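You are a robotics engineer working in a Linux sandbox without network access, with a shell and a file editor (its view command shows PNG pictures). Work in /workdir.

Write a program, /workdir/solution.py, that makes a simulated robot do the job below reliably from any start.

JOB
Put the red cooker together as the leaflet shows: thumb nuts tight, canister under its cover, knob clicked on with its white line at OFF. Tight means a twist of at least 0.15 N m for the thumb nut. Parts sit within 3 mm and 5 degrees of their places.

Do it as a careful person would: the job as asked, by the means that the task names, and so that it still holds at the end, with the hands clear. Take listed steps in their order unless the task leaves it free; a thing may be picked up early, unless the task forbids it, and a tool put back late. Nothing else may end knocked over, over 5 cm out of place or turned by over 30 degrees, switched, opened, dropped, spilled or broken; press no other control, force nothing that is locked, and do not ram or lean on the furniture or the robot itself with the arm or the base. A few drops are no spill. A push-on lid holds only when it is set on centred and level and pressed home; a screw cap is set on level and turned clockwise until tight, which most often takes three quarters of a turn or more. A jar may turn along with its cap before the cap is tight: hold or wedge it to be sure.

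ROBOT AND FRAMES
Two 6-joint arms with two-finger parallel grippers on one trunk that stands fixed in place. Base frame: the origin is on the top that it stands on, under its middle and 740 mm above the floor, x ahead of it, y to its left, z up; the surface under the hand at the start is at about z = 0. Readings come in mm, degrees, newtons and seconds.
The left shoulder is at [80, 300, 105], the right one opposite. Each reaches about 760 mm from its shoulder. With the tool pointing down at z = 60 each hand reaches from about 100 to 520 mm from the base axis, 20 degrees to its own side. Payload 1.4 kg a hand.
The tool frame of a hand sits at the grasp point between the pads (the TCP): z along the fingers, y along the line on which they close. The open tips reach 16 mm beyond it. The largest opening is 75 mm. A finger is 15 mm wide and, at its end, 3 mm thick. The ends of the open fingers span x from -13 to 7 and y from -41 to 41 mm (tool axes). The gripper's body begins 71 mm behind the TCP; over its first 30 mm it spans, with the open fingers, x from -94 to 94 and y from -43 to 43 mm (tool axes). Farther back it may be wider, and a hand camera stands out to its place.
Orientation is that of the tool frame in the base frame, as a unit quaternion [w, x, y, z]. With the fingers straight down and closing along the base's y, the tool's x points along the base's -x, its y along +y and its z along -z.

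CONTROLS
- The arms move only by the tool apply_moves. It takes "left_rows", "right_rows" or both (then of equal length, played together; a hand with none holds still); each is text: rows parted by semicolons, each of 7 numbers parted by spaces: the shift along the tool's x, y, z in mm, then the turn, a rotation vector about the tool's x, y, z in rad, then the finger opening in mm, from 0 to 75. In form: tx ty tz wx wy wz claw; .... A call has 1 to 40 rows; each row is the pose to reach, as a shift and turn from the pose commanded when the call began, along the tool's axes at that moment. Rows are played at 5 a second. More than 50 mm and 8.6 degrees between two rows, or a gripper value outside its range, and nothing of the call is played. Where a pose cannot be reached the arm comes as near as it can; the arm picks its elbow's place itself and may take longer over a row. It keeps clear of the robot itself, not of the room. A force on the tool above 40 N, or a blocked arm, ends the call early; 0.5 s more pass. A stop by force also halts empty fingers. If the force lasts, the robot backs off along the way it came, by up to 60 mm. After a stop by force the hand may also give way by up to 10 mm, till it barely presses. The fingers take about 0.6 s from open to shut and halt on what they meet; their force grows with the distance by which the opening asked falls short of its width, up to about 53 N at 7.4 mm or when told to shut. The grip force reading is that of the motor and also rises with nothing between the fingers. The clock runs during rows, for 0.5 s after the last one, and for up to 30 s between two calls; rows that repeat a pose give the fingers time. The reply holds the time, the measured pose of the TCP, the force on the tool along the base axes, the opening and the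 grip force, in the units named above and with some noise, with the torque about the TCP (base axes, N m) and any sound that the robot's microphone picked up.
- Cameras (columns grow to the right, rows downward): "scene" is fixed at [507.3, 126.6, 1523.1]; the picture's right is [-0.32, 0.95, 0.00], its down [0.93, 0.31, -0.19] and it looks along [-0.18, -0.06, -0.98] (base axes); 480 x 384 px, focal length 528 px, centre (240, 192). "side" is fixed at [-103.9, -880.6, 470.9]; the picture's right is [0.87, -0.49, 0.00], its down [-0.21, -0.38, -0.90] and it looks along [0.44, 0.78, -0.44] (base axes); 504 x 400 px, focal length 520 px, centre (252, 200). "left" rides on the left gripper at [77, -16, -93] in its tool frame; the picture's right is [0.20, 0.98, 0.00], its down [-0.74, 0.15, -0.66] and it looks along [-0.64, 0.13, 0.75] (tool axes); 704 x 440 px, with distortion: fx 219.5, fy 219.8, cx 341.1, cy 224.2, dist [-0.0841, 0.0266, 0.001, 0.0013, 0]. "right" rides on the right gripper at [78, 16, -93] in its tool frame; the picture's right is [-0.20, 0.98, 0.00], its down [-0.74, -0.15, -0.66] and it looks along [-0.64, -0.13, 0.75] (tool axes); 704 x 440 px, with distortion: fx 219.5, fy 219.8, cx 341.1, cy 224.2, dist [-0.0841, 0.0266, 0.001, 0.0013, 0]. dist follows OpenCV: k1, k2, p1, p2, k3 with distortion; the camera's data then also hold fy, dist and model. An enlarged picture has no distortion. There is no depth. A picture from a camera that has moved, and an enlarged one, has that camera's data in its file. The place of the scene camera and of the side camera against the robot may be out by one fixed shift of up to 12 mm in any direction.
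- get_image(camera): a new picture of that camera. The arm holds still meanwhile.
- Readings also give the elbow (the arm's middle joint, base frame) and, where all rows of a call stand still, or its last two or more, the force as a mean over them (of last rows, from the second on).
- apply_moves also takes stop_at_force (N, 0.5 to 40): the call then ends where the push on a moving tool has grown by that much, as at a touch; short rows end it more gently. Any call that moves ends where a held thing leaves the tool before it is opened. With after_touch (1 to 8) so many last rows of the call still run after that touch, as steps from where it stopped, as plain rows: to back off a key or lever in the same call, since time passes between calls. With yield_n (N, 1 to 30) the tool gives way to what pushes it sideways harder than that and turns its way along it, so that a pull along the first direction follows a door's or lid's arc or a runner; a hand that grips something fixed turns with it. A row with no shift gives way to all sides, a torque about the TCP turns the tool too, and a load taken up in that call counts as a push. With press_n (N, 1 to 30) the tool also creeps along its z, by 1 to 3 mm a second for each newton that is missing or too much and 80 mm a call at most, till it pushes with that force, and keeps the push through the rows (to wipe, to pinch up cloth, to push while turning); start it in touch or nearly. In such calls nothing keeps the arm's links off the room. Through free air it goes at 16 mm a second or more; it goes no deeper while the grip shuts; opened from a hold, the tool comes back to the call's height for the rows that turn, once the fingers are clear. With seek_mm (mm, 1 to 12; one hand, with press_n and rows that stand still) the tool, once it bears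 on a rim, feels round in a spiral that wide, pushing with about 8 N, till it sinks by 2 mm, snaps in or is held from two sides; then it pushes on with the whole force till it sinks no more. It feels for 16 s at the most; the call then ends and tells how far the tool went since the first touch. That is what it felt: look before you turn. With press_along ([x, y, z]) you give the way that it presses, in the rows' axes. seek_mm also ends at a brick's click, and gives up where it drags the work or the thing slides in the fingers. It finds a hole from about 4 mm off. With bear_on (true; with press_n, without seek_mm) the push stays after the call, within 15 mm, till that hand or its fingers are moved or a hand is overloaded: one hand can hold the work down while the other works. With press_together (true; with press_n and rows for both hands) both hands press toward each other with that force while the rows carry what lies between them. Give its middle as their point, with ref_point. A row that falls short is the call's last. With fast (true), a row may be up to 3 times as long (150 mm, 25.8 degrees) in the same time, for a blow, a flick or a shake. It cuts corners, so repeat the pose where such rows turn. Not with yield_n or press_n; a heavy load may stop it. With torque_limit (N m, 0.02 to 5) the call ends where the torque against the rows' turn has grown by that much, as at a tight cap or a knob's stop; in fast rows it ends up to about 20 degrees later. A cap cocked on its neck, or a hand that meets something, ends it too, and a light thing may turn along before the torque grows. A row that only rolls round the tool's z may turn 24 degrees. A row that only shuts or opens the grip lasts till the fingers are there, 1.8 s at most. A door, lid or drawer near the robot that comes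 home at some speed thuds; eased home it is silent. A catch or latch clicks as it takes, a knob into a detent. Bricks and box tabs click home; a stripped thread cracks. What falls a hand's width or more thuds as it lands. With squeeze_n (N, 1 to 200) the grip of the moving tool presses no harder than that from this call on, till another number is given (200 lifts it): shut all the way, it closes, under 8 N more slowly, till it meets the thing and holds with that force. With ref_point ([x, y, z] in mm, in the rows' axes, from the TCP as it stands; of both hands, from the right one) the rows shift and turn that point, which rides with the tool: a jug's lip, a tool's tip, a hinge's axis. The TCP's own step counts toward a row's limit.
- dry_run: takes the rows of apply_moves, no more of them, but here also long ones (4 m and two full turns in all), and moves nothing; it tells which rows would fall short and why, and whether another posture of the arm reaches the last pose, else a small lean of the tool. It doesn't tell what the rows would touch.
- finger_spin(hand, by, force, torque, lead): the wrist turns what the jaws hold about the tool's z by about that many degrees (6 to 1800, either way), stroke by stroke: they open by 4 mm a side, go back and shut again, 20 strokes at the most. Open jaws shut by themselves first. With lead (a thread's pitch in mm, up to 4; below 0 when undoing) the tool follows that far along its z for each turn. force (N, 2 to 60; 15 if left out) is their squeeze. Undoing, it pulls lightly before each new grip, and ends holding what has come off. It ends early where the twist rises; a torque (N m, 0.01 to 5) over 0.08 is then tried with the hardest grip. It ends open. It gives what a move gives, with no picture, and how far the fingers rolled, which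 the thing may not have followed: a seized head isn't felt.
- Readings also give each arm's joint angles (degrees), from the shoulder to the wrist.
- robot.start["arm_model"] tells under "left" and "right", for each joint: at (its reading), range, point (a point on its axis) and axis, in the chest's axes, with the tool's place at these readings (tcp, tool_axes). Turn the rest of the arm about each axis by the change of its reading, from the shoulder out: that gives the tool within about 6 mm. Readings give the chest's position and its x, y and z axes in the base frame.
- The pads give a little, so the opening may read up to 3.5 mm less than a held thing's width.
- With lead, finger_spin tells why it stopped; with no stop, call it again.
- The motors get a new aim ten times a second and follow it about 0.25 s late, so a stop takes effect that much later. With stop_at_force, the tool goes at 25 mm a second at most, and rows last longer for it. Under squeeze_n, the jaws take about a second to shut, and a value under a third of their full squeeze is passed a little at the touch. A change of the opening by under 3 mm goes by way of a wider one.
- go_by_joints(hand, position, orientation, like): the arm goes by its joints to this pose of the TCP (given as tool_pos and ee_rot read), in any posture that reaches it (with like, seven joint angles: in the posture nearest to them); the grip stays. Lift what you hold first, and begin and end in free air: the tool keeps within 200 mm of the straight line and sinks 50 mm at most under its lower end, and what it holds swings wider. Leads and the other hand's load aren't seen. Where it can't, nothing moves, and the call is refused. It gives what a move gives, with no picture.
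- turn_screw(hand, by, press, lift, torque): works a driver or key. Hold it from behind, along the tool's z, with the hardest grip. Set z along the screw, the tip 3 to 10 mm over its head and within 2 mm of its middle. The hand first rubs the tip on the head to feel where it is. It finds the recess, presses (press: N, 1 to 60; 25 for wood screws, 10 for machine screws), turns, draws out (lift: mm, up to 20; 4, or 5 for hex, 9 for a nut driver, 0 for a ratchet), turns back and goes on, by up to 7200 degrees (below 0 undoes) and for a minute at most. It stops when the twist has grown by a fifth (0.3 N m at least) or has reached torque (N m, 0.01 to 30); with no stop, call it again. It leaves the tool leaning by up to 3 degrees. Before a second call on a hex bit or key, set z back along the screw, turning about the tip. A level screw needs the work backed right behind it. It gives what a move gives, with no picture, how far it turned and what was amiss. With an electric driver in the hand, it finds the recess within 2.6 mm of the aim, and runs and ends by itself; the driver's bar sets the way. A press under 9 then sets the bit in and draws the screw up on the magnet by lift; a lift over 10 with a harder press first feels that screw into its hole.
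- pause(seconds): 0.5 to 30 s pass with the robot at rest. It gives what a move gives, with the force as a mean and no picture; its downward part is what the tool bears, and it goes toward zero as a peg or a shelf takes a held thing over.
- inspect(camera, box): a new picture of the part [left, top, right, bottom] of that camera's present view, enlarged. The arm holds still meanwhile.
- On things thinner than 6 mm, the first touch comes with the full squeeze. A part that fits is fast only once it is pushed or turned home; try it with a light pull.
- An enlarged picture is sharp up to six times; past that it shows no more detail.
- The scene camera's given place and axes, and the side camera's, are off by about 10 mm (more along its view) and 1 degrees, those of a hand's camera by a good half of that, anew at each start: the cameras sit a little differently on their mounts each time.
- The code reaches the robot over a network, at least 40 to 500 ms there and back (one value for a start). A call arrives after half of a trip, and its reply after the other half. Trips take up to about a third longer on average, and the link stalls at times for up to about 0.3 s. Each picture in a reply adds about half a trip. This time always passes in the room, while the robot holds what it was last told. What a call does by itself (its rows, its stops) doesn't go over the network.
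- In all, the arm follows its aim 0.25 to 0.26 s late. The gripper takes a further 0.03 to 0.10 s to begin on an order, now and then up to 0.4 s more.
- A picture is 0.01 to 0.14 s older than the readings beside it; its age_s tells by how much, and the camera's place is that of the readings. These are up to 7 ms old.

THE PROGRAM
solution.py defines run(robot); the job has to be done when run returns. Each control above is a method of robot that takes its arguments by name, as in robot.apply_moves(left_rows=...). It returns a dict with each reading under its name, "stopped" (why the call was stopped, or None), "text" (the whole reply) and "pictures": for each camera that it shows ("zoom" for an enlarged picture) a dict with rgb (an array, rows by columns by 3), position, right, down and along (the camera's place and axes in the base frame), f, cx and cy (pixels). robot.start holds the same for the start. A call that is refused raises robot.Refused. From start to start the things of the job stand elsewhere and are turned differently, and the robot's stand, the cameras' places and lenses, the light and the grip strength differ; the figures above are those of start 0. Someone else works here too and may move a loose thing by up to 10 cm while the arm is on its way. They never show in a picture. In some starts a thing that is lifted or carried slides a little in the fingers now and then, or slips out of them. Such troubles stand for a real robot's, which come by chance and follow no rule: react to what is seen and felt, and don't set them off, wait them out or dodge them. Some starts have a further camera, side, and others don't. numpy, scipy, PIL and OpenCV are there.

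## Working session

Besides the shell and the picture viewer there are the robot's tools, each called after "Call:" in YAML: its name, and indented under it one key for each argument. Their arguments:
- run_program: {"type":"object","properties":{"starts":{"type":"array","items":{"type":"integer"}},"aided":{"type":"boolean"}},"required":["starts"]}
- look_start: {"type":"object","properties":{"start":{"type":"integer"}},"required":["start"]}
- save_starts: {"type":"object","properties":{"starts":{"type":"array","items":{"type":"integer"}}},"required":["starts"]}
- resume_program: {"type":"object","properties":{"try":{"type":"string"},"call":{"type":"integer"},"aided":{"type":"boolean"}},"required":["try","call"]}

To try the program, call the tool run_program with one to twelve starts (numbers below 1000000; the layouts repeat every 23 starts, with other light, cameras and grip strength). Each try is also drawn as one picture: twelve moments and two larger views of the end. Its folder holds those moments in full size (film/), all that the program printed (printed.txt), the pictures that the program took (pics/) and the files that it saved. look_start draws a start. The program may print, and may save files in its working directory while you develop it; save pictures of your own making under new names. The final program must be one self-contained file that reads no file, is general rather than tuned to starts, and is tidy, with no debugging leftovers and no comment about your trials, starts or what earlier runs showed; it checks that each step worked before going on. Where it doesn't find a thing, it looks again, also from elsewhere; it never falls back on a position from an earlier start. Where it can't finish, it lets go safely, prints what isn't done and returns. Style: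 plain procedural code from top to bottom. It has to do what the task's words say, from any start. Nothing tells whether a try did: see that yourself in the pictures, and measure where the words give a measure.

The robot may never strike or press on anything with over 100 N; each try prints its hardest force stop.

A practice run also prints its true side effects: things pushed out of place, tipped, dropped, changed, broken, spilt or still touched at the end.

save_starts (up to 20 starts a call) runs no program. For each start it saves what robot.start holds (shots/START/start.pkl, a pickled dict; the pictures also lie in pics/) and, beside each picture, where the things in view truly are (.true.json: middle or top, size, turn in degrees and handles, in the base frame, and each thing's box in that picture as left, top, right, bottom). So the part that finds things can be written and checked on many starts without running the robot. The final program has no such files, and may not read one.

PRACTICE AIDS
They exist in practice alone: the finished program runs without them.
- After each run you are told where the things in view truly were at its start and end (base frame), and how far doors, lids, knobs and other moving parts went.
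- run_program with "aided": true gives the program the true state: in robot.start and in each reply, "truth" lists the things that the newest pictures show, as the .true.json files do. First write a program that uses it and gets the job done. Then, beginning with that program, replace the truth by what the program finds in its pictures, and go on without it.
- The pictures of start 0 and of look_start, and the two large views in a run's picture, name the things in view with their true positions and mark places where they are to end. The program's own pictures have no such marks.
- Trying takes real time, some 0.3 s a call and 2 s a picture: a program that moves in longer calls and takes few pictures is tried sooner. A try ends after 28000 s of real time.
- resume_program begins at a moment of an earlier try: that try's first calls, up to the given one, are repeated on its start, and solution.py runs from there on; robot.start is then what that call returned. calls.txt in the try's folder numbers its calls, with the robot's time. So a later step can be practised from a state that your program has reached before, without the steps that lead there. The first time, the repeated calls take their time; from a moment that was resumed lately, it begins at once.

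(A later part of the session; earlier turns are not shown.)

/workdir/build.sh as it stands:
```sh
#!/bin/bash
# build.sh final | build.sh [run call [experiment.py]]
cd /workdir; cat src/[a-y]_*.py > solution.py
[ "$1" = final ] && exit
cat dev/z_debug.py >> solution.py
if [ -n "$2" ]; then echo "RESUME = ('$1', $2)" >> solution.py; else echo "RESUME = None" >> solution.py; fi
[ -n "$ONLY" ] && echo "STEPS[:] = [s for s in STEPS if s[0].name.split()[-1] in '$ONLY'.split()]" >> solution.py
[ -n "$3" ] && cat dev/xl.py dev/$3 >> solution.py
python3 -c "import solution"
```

```bash
cd /workdir; for r in 164 216 168; do grep -A60 'PLAN gas canister.*seated True' runs/036_start$r/dev.txt | tail -42 | cut -c1-150 | grep -v 'look_in_hand.*d \[-\?0\.[0-2]* *-\?0\.[0-2]* *-\?0\.[0-3]* *\]' | tr -s ' '; echo; done
```

```text
[79] PLAN gas canister right cost 2.2 from [ 441.72 -190.48 34.28] tilt 0 to [380.42 75.35 41. ] seated True lean 15 w 50 t=998 cpu=158
[81] look_at 0.65 d [-3.89 -4.01 -1.28] a [-0.34 -0. 0.43] sd [0.12 0.29 0.34]
[81] look_at 0.65 d [ 0.04 -0. -0.04] a [-0.31 -0. 0. ] sd [0.12 0.28 0.34]
[83] look_at 0.64 d [-0.4 -0.01 0.12] a [-0.1 0.07 -0.02] sd [0.08 0.23 0.21]
[83] look_at 0.64 d [ 0.03 -0. -0.02] a [-0.39 -0. 0. ] sd [0.08 0.23 0.21]
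[89] sink left -1.0 [-0.1, 1.2, 2.6] [0.1 0.24]
[90] gap 0 -> 49.2 60.0
[92] look_in_hand 0.62 d [0.4 0.17 1.01] a [0.15 0. 0.29] sd [0.08 0.2 0.17]
[92] look_in_hand 0.62 d [0.41 0.17 1.1 ] a [0.22 0. 0.3 ] sd [0.08 0.21 0.18]
[92] look_in_hand 0.62 d [0.41 0.17 1.1 ] a [0.23 0.01 0.3 ] sd [0.08 0.21 0.18]
[95] look_at_cooker 0.67 d [ 1.02 -1.65 1.17] a [0.63 0.34 0.13] sd [0.08 0.12 0.21]
[96] look_in_hand 0.66 d [ 0. -0.33 0.49] a [ 0.05 0.03 -0.14] sd [0.12 0.25 0.26]
[96] look_in_hand 0.66 d [ 0.02 -0.36 0.46] a [-0.1 0.02 -0.11] sd [0.12 0.25 0.25]
[100] look_at_cooker 0.65 d [-0.59 0. -0.15] a [ 0.11 0.01 -0.01] sd [0.08 0.13 0.19]
[101] look_in_hand 0.65 d [-0.04 -0.1 0.05] a [-0.16 -0. 0.07] sd [0.12 0.24 0.24]
[101] look_in_hand 0.65 d [-0.04 -0.11 0.04] a [-0.16 -0.01 0.07] sd [0.12 0.24 0.24]
[104] swoop [ 0.01 -0.44 -0.19 -0.18 0.15 -0.06]
[106] sink left -1.7 [8.2, 8.4, 0.1] [-0.22 -0.31]
[109] edge_over [0.75 0.64 0.95]
[115] sink left 0.6 [5.9, 4.7, 8.3] [-2.55 -2.39]
[116] look_at_cooker 0.57 d [-3.03 1.17 -0.92] a [ 0.19 -0.26 0.25] sd [0.1 0.09 0.18]
[117] look_in_hand 0.78 d [ 0.04 -0.5 0.01] a [-0.15 0. 0.02] sd [0.09 0.39 0.19]
[117] look_in_hand 0.79 d [ 0.03 -1.15 0.22] a [-0.33 -0. -0.01] sd [0.1 0.56 0.24]
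[117] look_in_hand 0.79 d [ 0.03 -1.16 0.22] a [-0.34 -0. -0.01] sd [0.1 0.56 0.24]
[117] off_seat [ 3.62 -0.59 0.08] [-0.02 -3.62 -0.69 -0.08 0.3 -0.01] [([376.0, 72.0, 41.0], 4.0, 0)]
[119] edge_over [-0.3 -0.19 1.53]
[120] look_at_cooker 0.57 d [-0.32 0.37 1.22] a [ 0.07 -0.15 -0.02] sd [0.1 0.11 0.19]
[121] look_in_hand 0.77 d [ 0.02 -0.4 0.14] a [-0.1 0. -0.05] sd [0.09 0.31 0.18]
[121] look_in_hand 0.77 d [ 0.01 -0.65 0.23] a [-0.19 0.02 -0.06] sd [0.09 0.38 0.2 ]
[121] look_in_hand 0.77 d [ 0.01 -0.69 0.24] a [-0.21 -0. -0.06] sd [0.09 0.38 0.2 ]
[122] gap 55 -> 55.1 0.0
[125] look_at_cooker 0.59 d [ 0.61 0.5 -0.82] a [0.14 0.13 0.11] sd [0.09 0.16 0.2 ]
[126] sits 0.73 d [ 0.21 -0.74 -0.28] a [-0.74 0. 0.03] sd [0.08 0.29 0.26]
[126] sits 0.73 d [ 0.2 -1.06 -0.08] a [-0.95 0.03 -0.01] sd [0.08 0.32 0.29]
[126] off_seat [0.77 0.73 0.74] [ 0.14 -0.76 -0.27 -0.74 0. 0.03] [([376.0, 75.0, 41.0], 4.0, 0)]
[126] TRUE [([267.0, 35.0, 42.0], 4.0, 0, {}), ([376.0, 75.0, 41.0], 4.0, 0, {})]
The cooker is put together.
[127] END t=1131 cpu=170

[135] look_at 0.72 d [-0. -0.49 0.92] a [ 0.05 0.89 -0.08] sd [0.08 0.07 0.25]
[135] look_at 0.73 d [-0.01 0.01 0.03] a [ 0.58 0. -0. ] sd [0.08 0.07 0.17]
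[141] sink left -0.2 [0.5, -0.3, 1.5] [ 0.02 -0.25]
[142] gap 0 -> 49.2 59.0
[144] look_in_hand 0.70 d [-0.65 -0.39 -0.64] a [-0.19 0. -0.23] sd [0.08 0.07 0.13]
[144] look_in_hand 0.71 d [-0.7 -0.4 -0.64] a [-0.24 0. -0.25] sd [0.08 0.07 0.13]
[144] look_in_hand 0.71 d [-0.7 -0.4 -0.64] a [-0.24 0.01 -0.25] sd [0.08 0.07 0.13]
[146] look_at_cooker 0.62 d [-1.72 0.73 0.06] a [ 0.74 -0.78 -0.2 ] sd [0.13 0.24 0.31]
[147] look_in_hand 0.70 d [-0.08 0.02 0.19] a [-0.08 -0. -0.01] sd [0.08 0.07 0.14]
[147] look_in_hand 0.69 d [0.04 0.03 0.08] a [ 0.06 0.09 -0.03] sd [0.08 0.07 0.14]
[147] look_in_hand 0.70 d [0.02 0.03 0.11] a [ 0.03 -0.02 -0.03] sd [0.08 0.07 0.14]
[149] look_at_cooker 0.60 d [-0.23 -0.17 0.44] a [0.08 0.18 0.12] sd [0.12 0.24 0.25]
[150] look_in_hand 0.72 d [-0.26 0.05 0.33] a [-0.16 0. -0.01] sd [0.08 0.07 0.13]
[150] look_in_hand 0.72 d [-0.26 0.06 0.33] a [-0.16 0.09 -0.01] sd [0.08 0.07 0.14]
[150] look_in_hand 0.72 d [-0.29 0.06 0.37] a [-0.19 0. -0.01] sd [0.08 0.07 0.14]
[151] swoop [-0.45 -0.52 -0.6 -0.24 0.07 0.39]
[154] sink left -0.4 [-0.5, 0.7, 1.5] [0.14 0.05]
[157] edge_over [ 1.25 -0.09 0.44]
[162] sink left 0.1 [1.3, 0.4, 2.8] [-3.11 -0.83]
[163] look_at_cooker 0.47 d [ 0.43 -0.71 -1.24] a [-0.25 0.25 0.06] sd [0.12 0.15 0.18]
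[164] look_in_hand 0.71 d [-0.17 0.04 0.17] a [-0.01 0. 0.04] sd [0.08 0.06 0.14]
[164] look_in_hand 0.71 d [-0.18 0.04 0.18] a [-0. 0.08 0.04] sd [0.08 0.06 0.14]
[164] look_in_hand 0.71 d [-0.18 0.04 0.19] a [-0.01 0. 0.04] sd [0.08 0.06 0.14]
[164] off_seat [3.76 0.03 0.5 ] [ 0.21 -3.75 -0.46 0.36 -0.02 -0.34] [([395.0, -189.0, 41.0], -88.0, 1)]
[167] edge_over [-0.88 -0.46 0.81]
[168] look_at_cooker 0.47 d [ 0.43 -0.23 -2.83] a [-0.89 0.14 0.18] sd [0.13 0.14 0.2 ]
[169] look_in_hand 0.69 d [-0.06 0.15 0.19] a [-0.05 0. 0.05] sd [0.08 0.06 0.14]
[169] look_in_hand 0.69 d [-0.06 0.15 0.2 ] a [-0.05 0.08 0.05] sd [0.08 0.06 0.14]
[169] look_in_hand 0.69 d [-0.06 0.15 0.21] a [-0.05 0. 0.05] sd [0.08 0.06 0.14]
[170] edge_over [-0.12 0.2 0.04]
[171] look_at_cooker 0.47 d [ 0.27 -0.12 0.05] a [-0.25 0.21 -0.09] sd [0.12 0.13 0.19]
[172] look_in_hand 0.70 d [-0.16 0.05 0.19] a [-0.06 0. 0.06] sd [0.08 0.06 0.14]
[172] look_in_hand 0.70 d [-0.17 0.06 0.2 ] a [-0.05 0.08 0.06] sd [0.08 0.06 0.14]
[172] look_in_hand 0.70 d [-0.17 0.06 0.2 ] a [-0.06 0. 0.06] sd [0.08 0.06 0.14]
[173] gap 55 -> 55.2 0.1
[175] look_at_cooker 0.60 d [0.21 0.06 3.24] a [ 0.5 0.04 -0.24] sd [0.12 0.24 0.19]
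[176] sits 0.77 d [-0.29 0.08 -0.57] a [0.1 0. 0.12] sd [0.08 0.09 0.19]
[176] sits 0.77 d [-0.28 0.08 -0.6 ] a [ 0.12 -0.69 0.13] sd [0.08 0.09 0.2 ]
[176] off_seat [ 0.3 -0.44 0.16] [-0.09 -0.29 -0.57 0.1 0. 0.12] [([399.0, -188.0, 41.0], -88.0, 0)]
[176] TRUE [([364.0, -77.0, 42.0], -88.0, 0, {}), ([399.0, -188.0, 41.0], -88.0, 0, {})]
The cooker is put together.
[177] END t=1450 cpu=271

[80] PLAN gas canister left cost 0.9 from [421.48 -0.73 30.94] tilt 0 to [424.25 115.78 41. ] seated True lean 15 w 50 t=928 cpu=165
[83] look_at 0.57 d [-3.6 -1.1 7.08] a [0.47 0. 0.11] sd [0.11 0.14 0.24]
[83] look_at 0.57 d [-0.02 -0.01 0.02] a [ 0.44 0. -0. ] sd [0.11 0.13 0.24]
[86] look_at 0.49 d [-1.37 -1.93 1.72] a [-0.02 -3.6 -0.24] sd [0.11 0.16 0.39]
[86] look_at 0.55 d [ 0.21 -0.09 -0.76] a [ 0.5 0. -0.06] sd [0.1 0.11 0.18]
[91] sink left -0.5 [2.6, -2.1, -1.2] [-0.3 -0.25]
[92] gap 0 -> 49.2 59.5
[94] look_in_hand 0.55 d [ 0.46 0.41 -0.31] a [-0.03 0. 0.08] sd [0.1 0.11 0.14]
[94] look_in_hand 0.55 d [ 0.5 0.43 -0.36] a [-0.03 0. 0.1 ] sd [0.1 0.12 0.15]
[94] look_in_hand 0.55 d [ 0.5 0.44 -0.36] a [-0.03 0.01 0.1 ] sd [0.1 0.12 0.15]
[96] look_at_cooker 0.59 d [-0.9 -2.96 0.19] a [ 0.39 0.27 -0.02] sd [0.08 0.1 0.28]
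[97] look_in_hand 0.62 d [ 0.2 -0.27 0.18] a [ 0.13 -0. -0.09] sd [0.1 0.1 0.14]
[97] look_in_hand 0.62 d [ 0.2 -0.29 0.21] a [ 0.16 -0.03 -0.11] sd [0.1 0.1 0.15]
[97] look_in_hand 0.62 d [ 0.2 -0.28 0.21] a [ 0.17 -0.01 -0.11] sd [0.1 0.1 0.15]
[99] look_at_cooker 0.56 d [-0.37 -0.58 0.03] a [ 0.11 0.07 -0.08] sd [0.08 0.09 0.24]
[100] look_in_hand 0.61 d [-0.37 -0.49 0.23] a [ 0.06 -0. -0.1 ] sd [0.1 0.1 0.14]
[100] look_in_hand 0.61 d [-0.39 -0.51 0.26] a [ 0.05 -0. -0.12] sd [0.1 0.1 0.15]
[100] look_in_hand 0.61 d [-0.39 -0.51 0.26] a [ 0.06 -0.02 -0.12] sd [0.1 0.1 0.15]
[102] swoop [-0.11 0.54 -0.98 -0.23 -0.08 -0. ]
[106] sink left -0.3 [-2.2, 1.1, -1.5] [-0.91 0.65]
[109] edge_over [0.28 0.1 1.26]
[120] sink left 0.6 [3.1, -1.7, 10.6] [-3.22 1.87]
[121] look_at_cooker 0.48 d [-0.45 0.84 -1.92] a [-0.68 -0.75 0.2 ] sd [0.1 0.11 0.2 ]
[122] look_in_hand 0.55 d [0.04 0.12 0.02] a [-0.16 0. -0.06] sd [0.1 0.17 0.16]
[122] off_seat [3.25 1.91 0.62] [-1.04 -3.08 1.07 0.62 1.03 -0.06] [([420.0, 113.0, 41.0], -92.0, 0)]
[125] edge_over [ 1.31 -0.12 2.26]
[126] look_at_cooker 0.45 d [1.21 0.65 1.07] a [ 0.36 -0.12 0.15] sd [0.1 0.1 0.18]
[127] look_in_hand 0.55 d [0.22 0.16 0.07] a [-0.09 0. -0.09] sd [0.1 0.11 0.15]
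[127] look_in_hand 0.55 d [0.23 0.17 0.07] a [-0.09 0. -0.09] sd [0.1 0.12 0.15]
[127] look_in_hand 0.55 d [0.23 0.16 0.07] a [-0.09 0. -0.09] sd [0.1 0.12 0.15]
[128] gap 55 -> 53.0 0.0
[130] look_at_cooker 0.46 d [ 0.23 -0.27 0.69] a [ 0.33 0.99 -0.07] sd [0.08 0.13 0.16]
[131] sits 0.60 d [0.6 0.47 0.63] a [-0.02 -0. -0.21] sd [0.08 0.14 0.21]
[131] sits 0.60 d [0.61 0.47 0.63] a [-0.01 -0.41 -0.21] sd [0.08 0.14 0.21]
[131] off_seat [0.77 0.64 0.21] [-0.49 0.6 0.62 -0.02 -0. -0.21] [([424.0, 113.0, 41.0], -92.0, 0)]
[131] TRUE [([397.0, 226.0, 42.0], -92.0, 0, {}), ([424.0, 113.0, 41.0], -92.0, 0, {})]
The cooker is put together.
[132] END t=1073 cpu=178
```

```bash
cd /workdir; rm -rf src_036; cp -r src src_036; ./build.sh final; head -40 solution.py; python3 -m pyflakes solution.py 2>&1 | head; awk 'length>120' solution.py | wc -l; grep -n -i 'truth\|open(\|pickle\|debug\|start [0-9]\|print(' solution.py; tail -8 runs/035_start169/calls.txt | cut -c1-250; df -h . | tail -1; md5sum solution.py
```

```text
"""Puts the red table cooker together in the order of its leaflet.

Every part has an edge model that is fitted to the pictures. The scene camera finds the parts,
the hand cameras guide each grip and each insertion, and every step is checked by sight.
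Lengths are in mm, angles in degrees unless they are part of a twist, poses are 4 x 4 matrices.
"""
import heapq
from types import SimpleNamespace as Record

import cv2
import numpy as np
from scipy.optimize import least_squares
from scipy.spatial import ConvexHull
from scipy.spatial.transform import Rotation

cv2.setNumThreads(1)


# ---------------------------------------------------------------- poses

EYE = np.eye(4)
UP = np.array([0.0, 0.0, 1.0])


def shift(x=0.0, y=0.0, z=0.0):
    T = EYE.copy()
    T[:3, 3] = x, y, z
    return T


def turn(axis, degrees):
    """The turn about coordinate axis 0, 1 or 2."""
    c, s = np.cos(np.radians(degrees)), np.sin(np.radians(degrees))
    i, j = (axis + 1) % 3, (axis + 2) % 3
    T = EYE.copy()
    T[i, i], T[i, j], T[j, i], T[j, j] = c, -s, s, c
    return T


def from_twist(v):
python3.13: No module named pyflakes
0
2089:            print(f'Setback: {setback}.')
2138:            print(f'Setback: {setback}.')
2151:    print('Not fitted: ' + ', '.join(kind.name for kind, _ in todo) + '.' if todo else 'The cooker is put together.')
930 2130.5 s inspect
931 2132.2 s inspect
932 2134.3 s apply_moves
933 2136.8 s apply_moves
934 2139.3 s pause
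935 2139.5 s inspect
936 2140.9 s inspect
937 2147.8 s apply_moves
/dev/vda        252G   20G   62G  25% /
c6dba0573e14624a40cd0ba744954d9c  solution.py
```

Call:
run_program:
  starts: [230,232,234,236,238,240,242,244,246,248,250,252]

```text
start 230: the program ran to its end; ended at 2055 s after 965 calls; force stops 0; side effects: none; picture: runs/037_start230/film.png
truly, at the start (base frame, mm): red cooker middle [385.0, 38.0, 42.0], turned -92.0 degrees; drip pan middle [420.0, 350.0, 19.0], turned -87.0 degrees; burner base middle [298.0, 531.0, 13.0], turned -132.0 degrees; flame ring middle [177.0, 445.0, 12.0], turned 180.0 degrees; burner cap middle [154.0, 210.0, 8.0], turned 160.0 degrees; pot prong middle [272.0, -187.0, 34.0], turned 180.0 degrees; pot prong middle [272.0, -234.0, 34.0], turned 180.0 degrees; pot prong middle [272.0, -281.0, 34.0], turned 180.0 degrees; pot prong middle [272.0, -328.0, 34.0], turned 180.0 degrees; blue gas canister middle [440.0, -199.0, 37.0], turned -90.0 degrees; canister cover middle [440.0, -302.0, 21.0], turned -90.0 degrees; thumb nut middle [231.0, -501.0, 9.0], turned 105.0 degrees; thumb nut middle [349.0, -496.0, 9.0], turned -52.0 degrees; control knob middle [209.0, -395.0, 21.0], turned 8.0 degrees; slotted draining board middle [375.0, -287.0, 13.0], turned -90.0 degrees; grey draining board middle [368.0, 349.0, 4.0], turned -89.0 degrees
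truly, at the end (base frame, mm): red cooker middle [384.0, 37.0, 42.0], turned -92.0 degrees; drip pan middle [387.0, 83.0, 71.0], turned -92.0 degrees; burner base middle [386.0, 85.0, 76.0], turned -109.0 degrees; flame ring middle [387.0, 85.0, 88.0], turned -5.0 degrees; burner cap middle [388.0, 85.0, 97.0], turned 147.0 degrees; pot prong middle [389.0, 150.0, 89.0], turned 88.0 degrees; pot prong middle [384.0, 17.0, 89.0], turned -92.0 degrees; pot prong middle [321.0, 86.0, 89.0], turned 178.0 degrees; pot prong middle [453.0, 81.0, 89.0], turned -3.0 degrees; blue gas canister middle [412.0, -76.0, 41.0], turned -92.0 degrees; canister cover middle [412.0, -76.0, 79.0], turned 88.0 degrees; thumb nut middle [326.0, 148.0, 72.0], turned -168.0 degrees; thumb nut middle [446.0, 20.0, 72.0], turned 10.0 degrees; control knob middle [287.0, -71.0, 86.0], turned -92.0 degrees; grey draining board middle [368.0, 349.0, 4.0], turned -89.0 degrees; slotted draining board middle [375.0, -287.0, 13.0], turned -90.0 degrees
Setback: the pot prong is not in the fingers.
The cooker is put together.

start 232: the program ran to its end; ended at 2036 s after 876 calls; force stops 0; side effects: none; picture: runs/037_start232/film.png
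truly, at the start (base frame, mm): red cooker middle [343.0, 21.0, 42.0], turned -89.0 degrees; drip pan middle [391.0, 436.0, 19.0], turned -96.0 degrees; burner base middle [90.0, 478.0, 13.0], turned 94.0 degrees; flame ring middle [120.0, 132.0, 7.0], turned -85.0 degrees; burner cap middle [435.0, 254.0, 16.0], turned -172.0 degrees; pot prong middle [222.0, -187.0, 34.0], turned 180.0 degrees; pot prong middle [222.0, -234.0, 34.0], turned 180.0 degrees; pot prong middle [222.0, -281.0, 34.0], turned 180.0 degrees; pot prong middle [222.0, -328.0, 34.0], turned 180.0 degrees; blue gas canister middle [390.0, -199.0, 37.0], turned -90.0 degrees; canister cover middle [481.0, -313.0, 21.0], turned 77.0 degrees; thumb nut middle [323.0, -344.0, 17.0], turned 87.0 degrees; thumb nut middle [515.0, -429.0, 13.0], turned -121.0 degrees; control knob middle [331.0, -478.0, 13.0], turned -127.0 degrees; slotted draining board middle [325.0, -287.0, 13.0], turned -90.0 degrees; grey draining board middle [325.0, 353.0, 4.0], turned -90.0 degrees
truly, at the end (base frame, mm): red cooker middle [342.0, 22.0, 42.0], turned -89.0 degrees; drip pan middle [342.0, 69.0, 71.0], turned 91.0 degrees; burner base middle [342.0, 69.0, 76.0], turned 20.0 degrees; flame ring middle [342.0, 70.0, 88.0], turned -13.0 degrees; burner cap middle [343.0, 70.0, 97.0], turned -130.0 degrees; pot prong middle [277.0, 67.0, 89.0], turned -179.0 degrees; pot prong middle [341.0, 134.0, 89.0], turned 91.0 degrees; pot prong middle [343.0, 2.0, 89.0], turned -89.0 degrees; pot prong middle [409.0, 70.0, 89.0], turned 1.0 degrees; blue gas canister middle [377.0, -90.0, 41.0], turned -89.0 degrees; canister cover middle [376.0, -90.0, 79.0], turned -89.0 degrees; thumb nut middle [405.0, 8.0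, 72.0], turned 136.0 degrees; thumb nut middle [278.0, 130.0, 72.0], turned -44.0 degrees; control knob middle [251.0, -92.0, 86.0], turned -89.0 degrees; grey draining board middle [325.0, 353.0, 4.0], turned -90.0 degrees; slotted draining board middle [325.0, -287.0, 13.0], turned -90.0 degrees
Setback: the thumb nut does not lie as it seemed to.
Setback: the burner cap is not in the fingers.
Setback: the gas canister is not in the fingers.
The cooker is put together.

start 234: the program ran to its end; ended at 1988 s after 927 calls; force stops 0; side effects: none; picture: runs/037_start234/film.png
truly, at the start (base frame, mm): red cooker middle [391.0, 138.0, 42.0], turned -94.0 degrees; drip pan middle [446.0, 533.0, 19.0], turned 140.0 degrees; burner base middle [218.0, 583.0, 21.0], turned 14.0 degrees; flame ring middle [157.0, 450.0, 7.0], turned 144.0 degrees; burner cap middle [185.0, 97.0, 8.0], turned -118.0 degrees; pot prong middle [272.0, -87.0, 34.0], turned 180.0 degrees; pot prong middle [272.0, -134.0, 34.0], turned 180.0 degrees; pot prong middle [272.0, -181.0, 34.0], turned 180.0 degrees; pot prong middle [272.0, -228.0, 34.0], turned 180.0 degrees; blue gas canister middle [440.0, -99.0, 37.0], turned -90.0 degrees; canister cover middle [440.0, -202.0, 21.0], turned -90.0 degrees; thumb nut middle [436.0, -401.0, 9.0], turned -9.0 degrees; thumb nut middle [572.0, -349.0, 9.0], turned 0.0 degrees; control knob middle [227.0, -306.0, 21.0], turned -174.0 degrees; slotted draining board middle [375.0, -187.0, 13.0], turned -90.0 degrees; grey draining board middle [370.0, 455.0, 4.0], turned -90.0 degrees
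truly, at the end (base frame, mm): red cooker middle [390.0, 139.0, 42.0], turned -94.0 degrees; drip pan middle [392.0, 187.0, 71.0], turned 86.0 degrees; burner base middle [393.0, 186.0, 76.0], turned -50.0 degrees; flame ring middle [393.0, 187.0, 88.0], turned 116.0 degrees; burner cap middle [393.0, 187.0, 97.0], turned -46.0 degrees; pot prong middle [397.0, 253.0, 89.0], turned 86.0 degrees; pot prong middle [326.0, 192.0, 89.0], turned 176.0 degrees; pot prong middle [388.0, 121.0, 89.0], turned -94.0 degrees; pot prong middle [458.0, 182.0, 89.0], turned -4.0 degrees; blue gas canister middle [412.0, 25.0, 41.0], turned -94.0 degrees; canister cover middle [413.0, 25.0, 79.0], turned -94.0 degrees; thumb nut middle [336.0, 252.0, 72.0], turned 144.0 degrees; thumb nut middle [451.0, 120.0, 72.0], turned 137.0 degrees; control knob middle [290.0, 34.0, 86.0], turned -94.0 degrees; grey draining board middle [370.0, 455.0, 4.0], turned -90.0 degrees; slotted draining board middle [375.0, -187.0, 13.0], turned -90.0 degrees
The cooker is put together.

start 236: the program ran to its end; ended at 1934 s after 903 calls; force stops 0; side effects: none; picture: runs/037_start236/film.png
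truly, at the start (base frame, mm): red cooker middle [365.0, 40.0, 42.0], turned -87.0 degrees; drip pan middle [405.0, 392.0, 19.0], turned -83.0 degrees; burner base middle [244.0, 439.0, 21.0], turned -90.0 degrees; flame ring middle [136.0, 453.0, 7.0], turned 72.0 degrees; burner cap middle [175.0, 269.0, 9.0], turned 49.0 degrees; pot prong middle [270.0, -177.0, 34.0], turned 175.0 degrees; pot prong middle [266.0, -224.0, 34.0], turned 175.0 degrees; pot prong middle [262.0, -271.0, 34.0], turned 175.0 degrees; pot prong middle [258.0, -318.0, 34.0], turned 175.0 degrees; blue gas canister middle [436.0, -204.0, 37.0], turned -95.0 degrees; canister cover middle [478.0, -337.0, 21.0], turned 79.0 degrees; thumb nut middle [328.0, -397.0, 17.0], turned -81.0 degrees; thumb nut middle [587.0, -443.0, 9.0], turned -176.0 degrees; control knob middle [221.0, -413.0, 19.0], turned 2.0 degrees; slotted draining board middle [364.0, -286.0, 13.0], turned -95.0 degrees; grey draining board middle [364.0, 351.0, 4.0], turned -90.0 degrees
truly, at the end (base frame, mm): red cooker middle [364.0, 40.0, 42.0], turned -87.0 degrees; drip pan middle [362.0, 87.0, 71.0], turned -87.0 degrees; burner base middle [361.0, 87.0, 76.0], turned -165.0 degrees; flame ring middle [362.0, 88.0, 88.0], turned -17.0 degrees; burner cap middle [362.0, 89.0, 97.0], turned 76.0 degrees; pot prong middle [359.0, 154.0, 89.0], turned 93.0 degrees; pot prong middle [296.0, 84.0, 89.0], turned -177.0 degrees; pot prong middle [428.0, 91.0, 89.0], turned 3.0 degrees; pot prong middle [366.0, 21.0, 89.0], turned -88.0 degrees; blue gas canister middle [401.0, -70.0, 41.0], turned -87.0 degrees; canister cover middle [402.0, -71.0, 79.0], turned 93.0 degrees; thumb nut middle [427.0, 28.0,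 72.0], turned -36.0 degrees; thumb nut middle [296.0, 145.0, 72.0], turned -115.0 degrees; control knob middle [277.0, -77.0, 86.0], turned -87.0 degrees; grey draining board middle [363.0, 351.0, 4.0], turned -90.0 degrees; slotted draining board middle [364.0, -286.0, 13.0], turned -95.0 degrees
The cooker is put together.

start 238: the program ran to its end; ended at 1907 s after 804 calls; force stops 0; side effects: none; picture: runs/037_start238/film.png
truly, at the start (base frame, mm): red cooker middle [345.0, 33.0, 42.0], turned 18.0 degrees; drip pan middle [455.0, 415.0, 19.0], turned 35.0 degrees; burner base middle [255.0, 441.0, 21.0], turned -90.0 degrees; flame ring middle [253.0, 327.0, 15.0], turned -111.0 degrees; burner cap middle [108.0, 452.0, 8.0], turned -137.0 degrees; pot prong middle [272.0, -187.0, 34.0], turned 180.0 degrees; pot prong middle [272.0, -234.0, 34.0], turned 180.0 degrees; pot prong middle [272.0, -281.0, 34.0], turned 180.0 degrees; pot prong middle [272.0, -328.0, 34.0], turned 180.0 degrees; blue gas canister middle [440.0, -199.0, 37.0], turned -90.0 degrees; canister cover middle [440.0, -302.0, 21.0], turned -90.0 degrees; thumb nut middle [296.0, -449.0, 9.0], turned 99.0 degrees; thumb nut middle [592.0, -354.0, 9.0], turned 87.0 degrees; control knob middle [196.0, -398.0, 19.0], turned 75.0 degrees; grey draining board middle [375.0, 353.0, 4.0], turned -90.0 degrees; slotted draining board middle [375.0, -287.0, 13.0], turned -90.0 degrees
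truly, at the end (base frame, mm): red cooker middle [343.0, 34.0, 42.0], turned 18.0 degrees; drip pan middle [299.0, 21.0, 71.0], turned 18.0 degrees; burner base middle [298.0, 20.0, 76.0], turned -178.0 degrees; flame ring middle [298.0, 20.0, 88.0], turned 164.0 degrees; burner cap middle [299.0, 20.0, 97.0], turned 61.0 degrees; pot prong middle [279.0, 84.0, 89.0], turned 108.0 degrees; pot prong middle [236.0, 0.0, 89.0], turned -162.0 degrees; pot prong middle [319.0, -43.0, 89.0], turned -72.0 degrees; pot prong middle [362.0, 41.0, 89.0], turned 18.0 degrees; blue gas canister middle [440.0, 97.0, 41.0], turned 18.0 degrees; canister cover middle [441.0, 99.0, 79.0], turned -162.0 degrees; thumb nut middle [258.0, -59.0, 72.0], turned -179.0 degrees; thumb nut middle [338.0, 97.0, 72.0], turned 138.0 degrees; control knob middle [478.0, -20.0, 86.0], turned 18.0 degrees; grey draining board middle [375.0, 353.0, 4.0], turned -90.0 degrees; slotted draining board middle [375.0, -287.0, 13.0], turned -90.0 degrees
The cooker is put together.

start 240: the program ran to its end; ended at 2129 s after 874 calls; force stops 0; side effects: none; picture: runs/037_start240/film.png
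truly, at the start (base frame, mm): red cooker middle [372.0, 75.0, 42.0], turned -89.0 degrees; drip pan middle [489.0, 441.0, 19.0], turned -106.0 degrees; burner base middle [193.0, 479.0, 18.0], turned -22.0 degrees; flame ring middle [189.0, 69.0, 7.0], turned -108.0 degrees; burner cap middle [229.0, 368.0, 16.0], turned 48.0 degrees; pot prong middle [272.0, -137.0, 34.0], turned 180.0 degrees; pot prong middle [272.0, -184.0, 34.0], turned 180.0 degrees; pot prong middle [272.0, -231.0, 34.0], turned 180.0 degrees; pot prong middle [272.0, -278.0, 34.0], turned 180.0 degrees; blue gas canister middle [440.0, -149.0, 37.0], turned -90.0 degrees; canister cover middle [440.0, -252.0, 21.0], turned -90.0 degrees; thumb nut middle [419.0, -376.0, 10.0], turned 30.0 degrees; thumb nut middle [656.0, -320.0, 9.0], turned -98.0 degrees; control knob middle [294.0, -319.0, 21.0], turned 57.0 degrees; slotted draining board middle [375.0, -237.0, 13.0], turned -90.0 degrees; grey draining board middle [374.0, 397.0, 4.0], turned -90.0 degrees
truly, at the end (base frame, mm): red cooker middle [370.0, 74.0, 42.0], turned -89.0 degrees; drip pan middle [369.0, 120.0, 71.0], turned -90.0 degrees; burner base middle [369.0, 121.0, 76.0], turned 136.0 degrees; flame ring middle [369.0, 121.0, 88.0], turned 40.0 degrees; burner cap middle [369.0, 122.0, 97.0], turned -40.0 degrees; pot prong middle [369.0, 186.0, 89.0], turned 89.0 degrees; pot prong middle [436.0, 120.0, 89.0], turned 1.0 degrees; pot prong middle [303.0, 120.0, 89.0], turned 180.0 degrees; pot prong middle [370.0, 54.0, 89.0], turned -89.0 degrees; blue gas canister middle [402.0, -38.0, 41.0], turned -89.0 degrees; canister cover middle [401.0, -37.0, 79.0], turned 91.0 degrees; thumb nut middle [432.0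, 59.0, 72.0], turned 79.0 degrees; thumb nut middle [307.0, 182.0, 72.0], turned -55.0 degrees; control knob middle [278.0, -39.0, 86.0], turned -88.0 degrees; grey draining board middle [374.0, 397.0, 4.0], turned -90.0 degrees; slotted draining board middle [375.0, -237.0, 13.0], turned -90.0 degrees
The cooker is put together.

start 242: the program ran to its end; ended at 1812 s after 858 calls; force stops 0; side effects: none; picture: runs/037_start242/film.png
truly, at the start (base frame, mm): red cooker middle [388.0, 26.0, 42.0], turned -90.0 degrees; drip pan middle [442.0, 438.0, 19.0], turned -90.0 degrees; burner base middle [160.0, 204.0, 13.0], turned -173.0 degrees; flame ring middle [198.0, 449.0, 15.0], turned -39.0 degrees; burner cap middle [194.0, 65.0, 8.0], turned -27.0 degrees; pot prong middle [272.0, -187.0, 34.0], turned 180.0 degrees; pot prong middle [272.0, -234.0, 34.0], turned 180.0 degrees; pot prong middle [272.0, -281.0, 34.0], turned 180.0 degrees; pot prong middle [272.0, -328.0, 34.0], turned 180.0 degrees; blue gas canister middle [440.0, -199.0, 37.0], turned -90.0 degrees; canister cover middle [440.0, -302.0, 21.0], turned -90.0 degrees; thumb nut middle [405.0, -461.0, 9.0], turned -90.0 degrees; thumb nut middle [491.0, -434.0, 13.0], turned -2.0 degrees; control knob middle [349.0, -389.0, 21.0], turned 65.0 degrees; slotted draining board middle [375.0, -287.0, 13.0], turned -90.0 degrees; grey draining board middle [340.0, 362.0, 4.0], turned -92.0 degrees
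truly, at the end (base frame, mm): red cooker middle [388.0, 27.0, 42.0], turned -91.0 degrees; drip pan middle [389.0, 75.0, 71.0], turned -91.0 degrees; burner base middle [389.0, 75.0, 76.0], turned 146.0 degrees; flame ring middle [389.0, 75.0, 88.0], turned -144.0 degrees; burner cap middle [389.0, 75.0, 97.0], turned 29.0 degrees; pot prong middle [322.0, 76.0, 89.0], turned 178.0 degrees; pot prong middle [389.0, 141.0, 89.0], turned 89.0 degrees; pot prong middle [455.0, 74.0, 89.0], turned -2.0 degrees; pot prong middle [387.0, 8.0, 89.0], turned -90.0 degrees; blue gas canister middle [417.0, -85.0, 41.0], turned -91.0 degrees; canister cover middle [417.0, -86.0, 79.0], turned 89.0 degrees; thumb nut middle [449.0, 12.0, 72.0], turned -27.0 degrees; thumb nut middle [327.0, 137.0, 72.0], turned 109.0 degrees; control knob middle [293.0, -83.0, 86.0], turned -92.0 degrees; grey draining board middle [338.0, 359.0, 4.0], turned -91.0 degrees; slotted draining board middle [375.0, -287.0, 13.0], turned -90.0 degrees
The cooker is put together.

start 244: the program ran to its end; ended at 1860 s after 579 calls; force stops 0; side effects: none; picture: runs/037_start244/film.png
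truly, at the start (base frame, mm): red cooker middle [360.0, 27.0, 42.0], turned -91.0 degrees; drip pan middle [413.0, 469.0, 19.0], turned 93.0 degrees; burner base middle [209.0, 449.0, 21.0], turned 110.0 degrees; flame ring middle [33.0, 166.0, 7.0], turned -14.0 degrees; burner cap middle [249.0, 300.0, 16.0], turned 81.0 degrees; pot prong middle [262.0, -188.0, 34.0], turned 178.0 degrees; pot prong middle [260.0, -235.0, 34.0], turned 178.0 degrees; pot prong middle [258.0, -282.0, 34.0], turned 178.0 degrees; pot prong middle [257.0, -328.0, 34.0], turned 178.0 degrees; blue gas canister middle [429.0, -206.0, 37.0], turned -92.0 degrees; canister cover middle [425.0, -309.0, 21.0], turned -92.0 degrees; thumb nut middle [409.0, -491.0, 9.0], turned 41.0 degrees; thumb nut middle [460.0, -495.0, 9.0], turned -170.0 degrees; control knob middle [273.0, -508.0, 13.0], turned -52.0 degrees; slotted draining board middle [361.0, -291.0, 13.0], turned -92.0 degrees; grey draining board middle [375.0, 353.0, 4.0], turned -90.0 degrees
truly, at the end (base frame, mm): red cooker middle [360.0, 27.0, 42.0], turned -91.0 degrees; drip pan middle [360.0, 73.0, 71.0], turned -91.0 degrees; burner base middle [360.0, 74.0, 76.0], turned 35.0 degrees; flame ring middle [33.0, 166.0, 7.0], turned -14.0 degrees; burner cap middle [249.0, 300.0, 16.0], turned 81.0 degrees; pot prong middle [262.0, -188.0, 34.0], turned 178.0 degrees; pot prong middle [260.0, -235.0, 34.0], turned 178.0 degrees; pot prong middle [258.0, -282.0, 34.0], turned 178.0 degrees; pot prong middle [257.0, -328.0, 34.0], turned 178.0 degrees; blue gas canister middle [429.0, -206.0, 37.0], turned -92.0 degrees; canister cover middle [425.0, -309.0, 21.0], turned -92.0 degrees; thumb nut middle [422.0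, 11.0, 72.0], turned 119.0 degrees; thumb nut middle [300.0, 137.0, 72.0], turned -91.0 degrees; control knob middle [273.0, -508.0, 13.0], turned -52.0 degrees; grey draining board middle [375.0, 353.0, 4.0], turned -90.0 degrees; slotted draining board middle [361.0, -291.0, 13.0], turned -92.0 degrees
Setback: the left arm was held up.
Setback: the left arm was held up.
Setback: the left arm was held up.
Setback: the left arm was held up.
Setback: the left arm was held up.
Setback: the left arm was held up.
Setback: the left arm was held up.
Setback: the left arm was held up.
Setback: the left arm was held up.
Setback: the left arm was held up.
Setback: the left arm was held up.
Not fitted: flame ring, burner cap, pot prong, control knob, gas canister, canister cover.

start 246: the program ran to its end; ended at 1860 s after 860 calls; force stops 0; side effects: none; picture: runs/037_start246/film.png
truly, at the start (base frame, mm): red cooker middle [358.0, 27.0, 42.0], turned -93.0 degrees; drip pan middle [505.0, 410.0, 19.0], turned 58.0 degrees; burner base middle [217.0, 478.0, 21.0], turned -137.0 degrees; flame ring middle [268.0, 238.0, 15.0], turned -179.0 degrees; burner cap middle [131.0, 207.0, 8.0], turned 166.0 degrees; pot prong middle [252.0, -209.0, 34.0], turned -178.0 degrees; pot prong middle [253.0, -256.0, 34.0], turned -178.0 degrees; pot prong middle [255.0, -303.0, 34.0], turned -178.0 degrees; pot prong middle [256.0, -350.0, 34.0], turned -178.0 degrees; blue gas canister middle [420.0, -215.0, 37.0], turned -88.0 degrees; canister cover middle [423.0, -318.0, 21.0], turned -88.0 degrees; thumb nut middle [387.0, -514.0, 9.0], turned 130.0 degrees; thumb nut middle [510.0, -427.0, 17.0], turned 15.0 degrees; control knob middle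 [323.0, -413.0, 21.0], turned 52.0 degrees; grey draining board middle [375.0, 353.0, 4.0], turned -90.0 degrees; slotted draining board middle [358.0, -305.0, 13.0], turned -88.0 degrees
truly, at the end (base frame, mm): red cooker middle [358.0, 27.0, 42.0], turned -93.0 degrees; drip pan middle [360.0, 74.0, 71.0], turned -93.0 degrees; burner base middle [361.0, 74.0, 76.0], turned 144.0 degrees; flame ring middle [361.0, 75.0, 88.0], turned 176.0 degrees; burner cap middle [361.0, 76.0, 97.0], turned 40.0 degrees; pot prong middle [364.0, 140.0, 89.0], turned 87.0 degrees; pot prong middle [294.0, 78.0, 89.0], turned 176.0 degrees; pot prong middle [356.0, 8.0, 89.0], turned -93.0 degrees; pot prong middle [426.0, 70.0, 89.0], turned -3.0 degrees; blue gas canister middle [382.0, -87.0, 41.0], turned -93.0 degrees; canister cover middle [383.0, -87.0, 79.0], turned 87.0 degrees; thumb nut middle [419.0, 8.0, 72.0], turned -158.0 degrees; thumb nut middle [303.0, 139.0, 72.0], turned 92.0 degrees; control knob middle [259.0, -79.0, 86.0], turned -94.0 degrees; grey draining board middle [375.0, 353.0, 4.0], turned -90.0 degrees; slotted draining board middle [358.0, -305.0, 13.0], turned -88.0 degrees
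The cooker is put together.

start 248: the program ran to its end; ended at 1614 s after 731 calls; force stops 0; side effects: none; picture: runs/037_start248/film.png
truly, at the start (base frame, mm): red cooker middle [369.0, 236.0, 42.0], turned -91.0 degrees; drip pan middle [420.0, 614.0, 19.0], turned 85.0 degrees; burner base middle [153.0, 601.0, 17.0], turned -44.0 degrees; flame ring middle [151.0, 205.0, 7.0], turned 90.0 degrees; burner cap middle [200.0, 737.0, 8.0], turned 146.0 degrees; pot prong middle [241.0, 18.0, 34.0], turned 176.0 degrees; pot prong middle [237.0, -29.0, 34.0], turned 176.0 degrees; pot prong middle [234.0, -76.0, 34.0], turned 176.0 degrees; pot prong middle [230.0, -123.0, 34.0], turned 176.0 degrees; blue gas canister middle [408.0, -7.0, 37.0], turned -94.0 degrees; canister cover middle [400.0, -110.0, 21.0], turned -94.0 degrees; thumb nut middle [378.0, -198.0, 17.0], turned 73.0 degrees; thumb nut middle [554.0, -204.0, 9.0], turned -177.0 degrees; control knob middle [277.0, -210.0, 21.0], turned 169.0 degrees; cooker leaflet middle [629.0, 220.0, 133.0], turned -90.0 degrees; slotted draining board middle [336.0, -90.0, 13.0], turned -94.0 degrees
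truly, at the end (base frame, mm): red cooker middle [369.0, 236.0, 42.0], turned -91.0 degrees; drip pan middle [370.0, 283.0, 71.0], turned -91.0 degrees; burner base middle [369.0, 284.0, 76.0], turned 149.0 degrees; flame ring middle [369.0, 284.0, 88.0], turned 105.0 degrees; burner cap middle [370.0, 284.0, 97.0], turned 87.0 degrees; pot prong middle [371.0, 349.0, 89.0], turned 90.0 degrees; pot prong middle [303.0, 284.0, 89.0], turned 179.0 degrees; pot prong middle [436.0, 281.0, 89.0], turned -1.0 degrees; pot prong middle [369.0, 217.0, 89.0], turned -90.0 degrees; blue gas canister middle [399.0, 124.0, 41.0], turned -91.0 degrees; canister cover middle [398.0, 124.0, 79.0], turned -91.0 degrees; thumb nut middle [431.0, 220.0, 72.0], turned 123.0 degrees; thumb nut middle [308.0, 346.0, 72.0], turned -49.0 degrees; control knob middle [274.0, 125.0, 86.0], turned -91.0 degrees; grey draining board middle [339.0, 551.0, 4.0], turned -90.0 degrees; green t-shirt middle [564.0, -585.0, 35.0], its own corners (two of the hem, then the upper outer ends) [[483.0, -580.0, 2.0], [559.0, -562.0, 1.0], [580.0, -683.0, 1.0], [503.0, -512.0, 3.0]], the middle of its top edge [656.0, -638.0, 2.0], 17% lying open
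The cooker is put together.

start 250: the program ran to its end; ended at 1822 s after 857 calls; force stops 0; side effects: none; picture: runs/037_start250/film.png
truly, at the start (base frame, mm): red cooker middle [375.0, 133.0, 42.0], turned -90.0 degrees; drip pan middle [427.0, 453.0, 19.0], turned -88.0 degrees; burner base middle [417.0, 650.0, 13.0], turned 179.0 degrees; flame ring middle [115.0, 468.0, 7.0], turned -21.0 degrees; burner cap middle [192.0, 292.0, 8.0], turned -52.0 degrees; pot prong middle [255.0, -84.0, 34.0], turned -177.0 degrees; pot prong middle [257.0, -131.0, 34.0], turned -177.0 degrees; pot prong middle [259.0, -178.0, 34.0], turned -177.0 degrees; pot prong middle [261.0, -225.0, 34.0], turned -177.0 degrees; blue gas canister middle [424.0, -88.0, 37.0], turned -87.0 degrees; canister cover middle [428.0, -191.0, 21.0], turned -87.0 degrees; thumb nut middle [402.0, -390.0, 9.0], turned 138.0 degrees; thumb nut middle [597.0, -325.0, 9.0], turned 8.0 degrees; control knob middle [249.0, -392.0, 13.0], turned -74.0 degrees; slotted draining board middle [363.0, -179.0, 13.0], turned -87.0 degrees; grey draining board middle [375.0, 453.0, 4.0], turned -90.0 degrees
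truly, at the end (base frame, mm): red cooker middle [370.0, 128.0, 42.0], turned -92.0 degrees; drip pan middle [372.0, 175.0, 71.0], turned -92.0 degrees; burner base middle [372.0, 175.0, 76.0], turned 73.0 degrees; flame ring middle [372.0, 175.0, 88.0], turned -133.0 degrees; burner cap middle [372.0, 175.0, 97.0], turned 109.0 degrees; pot prong middle [438.0, 173.0, 89.0], turned -2.0 degrees; pot prong middle [374.0, 241.0, 89.0], turned 88.0 degrees; pot prong middle [305.0, 177.0, 89.0], turned 177.0 degrees; pot prong middle [370.0, 109.0, 89.0], turned -91.0 degrees; blue gas canister middle [396.0, 15.0, 41.0], turned -92.0 degrees; canister cover middle [397.0, 15.0, 79.0], turned -92.0 degrees; thumb nut middle [312.0, 240.0, 72.0], turned -114.0 degrees; thumb nut middle [431.0, 111.0, 72.0], turned 43.0 degrees; control knob middle [272.0, 20.0, 86.0], turned -92.0 degrees; grey draining board middle [375.0, 453.0, 4.0], turned -90.0 degrees; slotted draining board middle [363.0, -179.0, 13.0], turned -87.0 degrees
The cooker is put together.

start 252: the program ran to its end; ended at 2422 s after 975 calls; force stops 0; side effects: none; picture: runs/037_start252/film.png
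truly, at the start (base frame, mm): red cooker middle [387.0, 140.0, 42.0], turned -90.0 degrees; drip pan middle [435.0, 531.0, 19.0], turned 16.0 degrees; burner base middle [136.0, 435.0, 13.0], turned -27.0 degrees; flame ring middle [129.0, 553.0, 7.0], turned 168.0 degrees; burner cap middle [226.0, 651.0, 8.0], turned 30.0 degrees; pot prong middle [272.0, -87.0, 34.0], turned 180.0 degrees; pot prong middle [272.0, -134.0, 34.0], turned 180.0 degrees; pot prong middle [272.0, -181.0, 34.0], turned 180.0 degrees; pot prong middle [272.0, -228.0, 34.0], turned 180.0 degrees; blue gas canister middle [440.0, -99.0, 37.0], turned -90.0 degrees; canister cover middle [440.0, -202.0, 21.0], turned -90.0 degrees; thumb nut middle [433.0, -310.0, 17.0], turned -173.0 degrees; thumb nut middle [450.0, -387.0, 9.0], turned -17.0 degrees; control knob middle [269.0, -338.0, 13.0], turned 17.0 degrees; slotted draining board middle [375.0, -187.0, 13.0], turned -90.0 degrees; grey draining board middle [375.0, 453.0, 4.0], turned -90.0 degrees
truly, at the end (base frame, mm): red cooker middle [388.0, 141.0, 42.0], turned -90.0 degrees; drip pan middle [386.0, 187.0, 71.0], turned -90.0 degrees; burner base middle [387.0, 188.0, 76.0], turned -123.0 degrees; flame ring middle [386.0, 188.0, 88.0], turned 83.0 degrees; burner cap middle [386.0, 187.0, 97.0], turned 133.0 degrees; pot prong middle [272.0, -87.0, 34.0], turned 180.0 degrees; pot prong middle [386.0, 254.0, 89.0], turned 90.0 degrees; pot prong middle [320.0, 187.0, 89.0], turned -180.0 degrees; pot prong middle [387.0, 121.0, 89.0], turned -90.0 degrees; blue gas canister middle [440.0, -99.0, 37.0], turned -90.0 degrees; canister cover middle [440.0, -202.0, 21.0], turned -90.0 degrees; thumb nut middle [450.0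, 126.0, 72.0], turned -109.0 degrees; thumb nut middle [325.0, 249.0, 72.0], turned 87.0 degrees; control knob middle [269.0, -338.0, 13.0], turned 17.0 degrees; grey draining board middle [375.0, 453.0, 4.0], turned -90.0 degrees; slotted draining board middle [375.0, -187.0, 13.0], turned -90.0 degrees
Setback: the thumb nut does not lie as it seemed to.
Setback: no hand can bring the pot prong to its place.
Setback: no hand can bring the pot prong to its place.
Setback: no hand can bring the pot prong to its place.
Setback: no hand can bring the pot prong to its place.
Setback: no hand can bring the pot prong to its place.
Setback: no hand can bring the pot prong to its place.
Setback: no hand can bring the pot prong to its place.
Setback: no hand can bring the pot prong to its place.
Setback: no hand can bring the pot prong to its place.
Setback: no hand can bring the pot prong to its place.
Setback: no hand can bring the pot prong to its place.
Setback: no hand can bring the pot prong to its place.
Setback: no hand can bring the pot prong to its place.
Setback: no hand can bring the pot prong to its place.
Setback: no hand can bring the pot prong to its place.
Setback: no hand can bring the pot prong to its place.
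Setback: no hand can bring the pot prong to its place.
Setback: no hand can bring the pot prong to its place.
Setback: no hand can bring the pot prong to its place.
Setback: no hand can bring the pot prong to its place.
Not fitted: pot prong, control knob, gas canister, canister cover.
```

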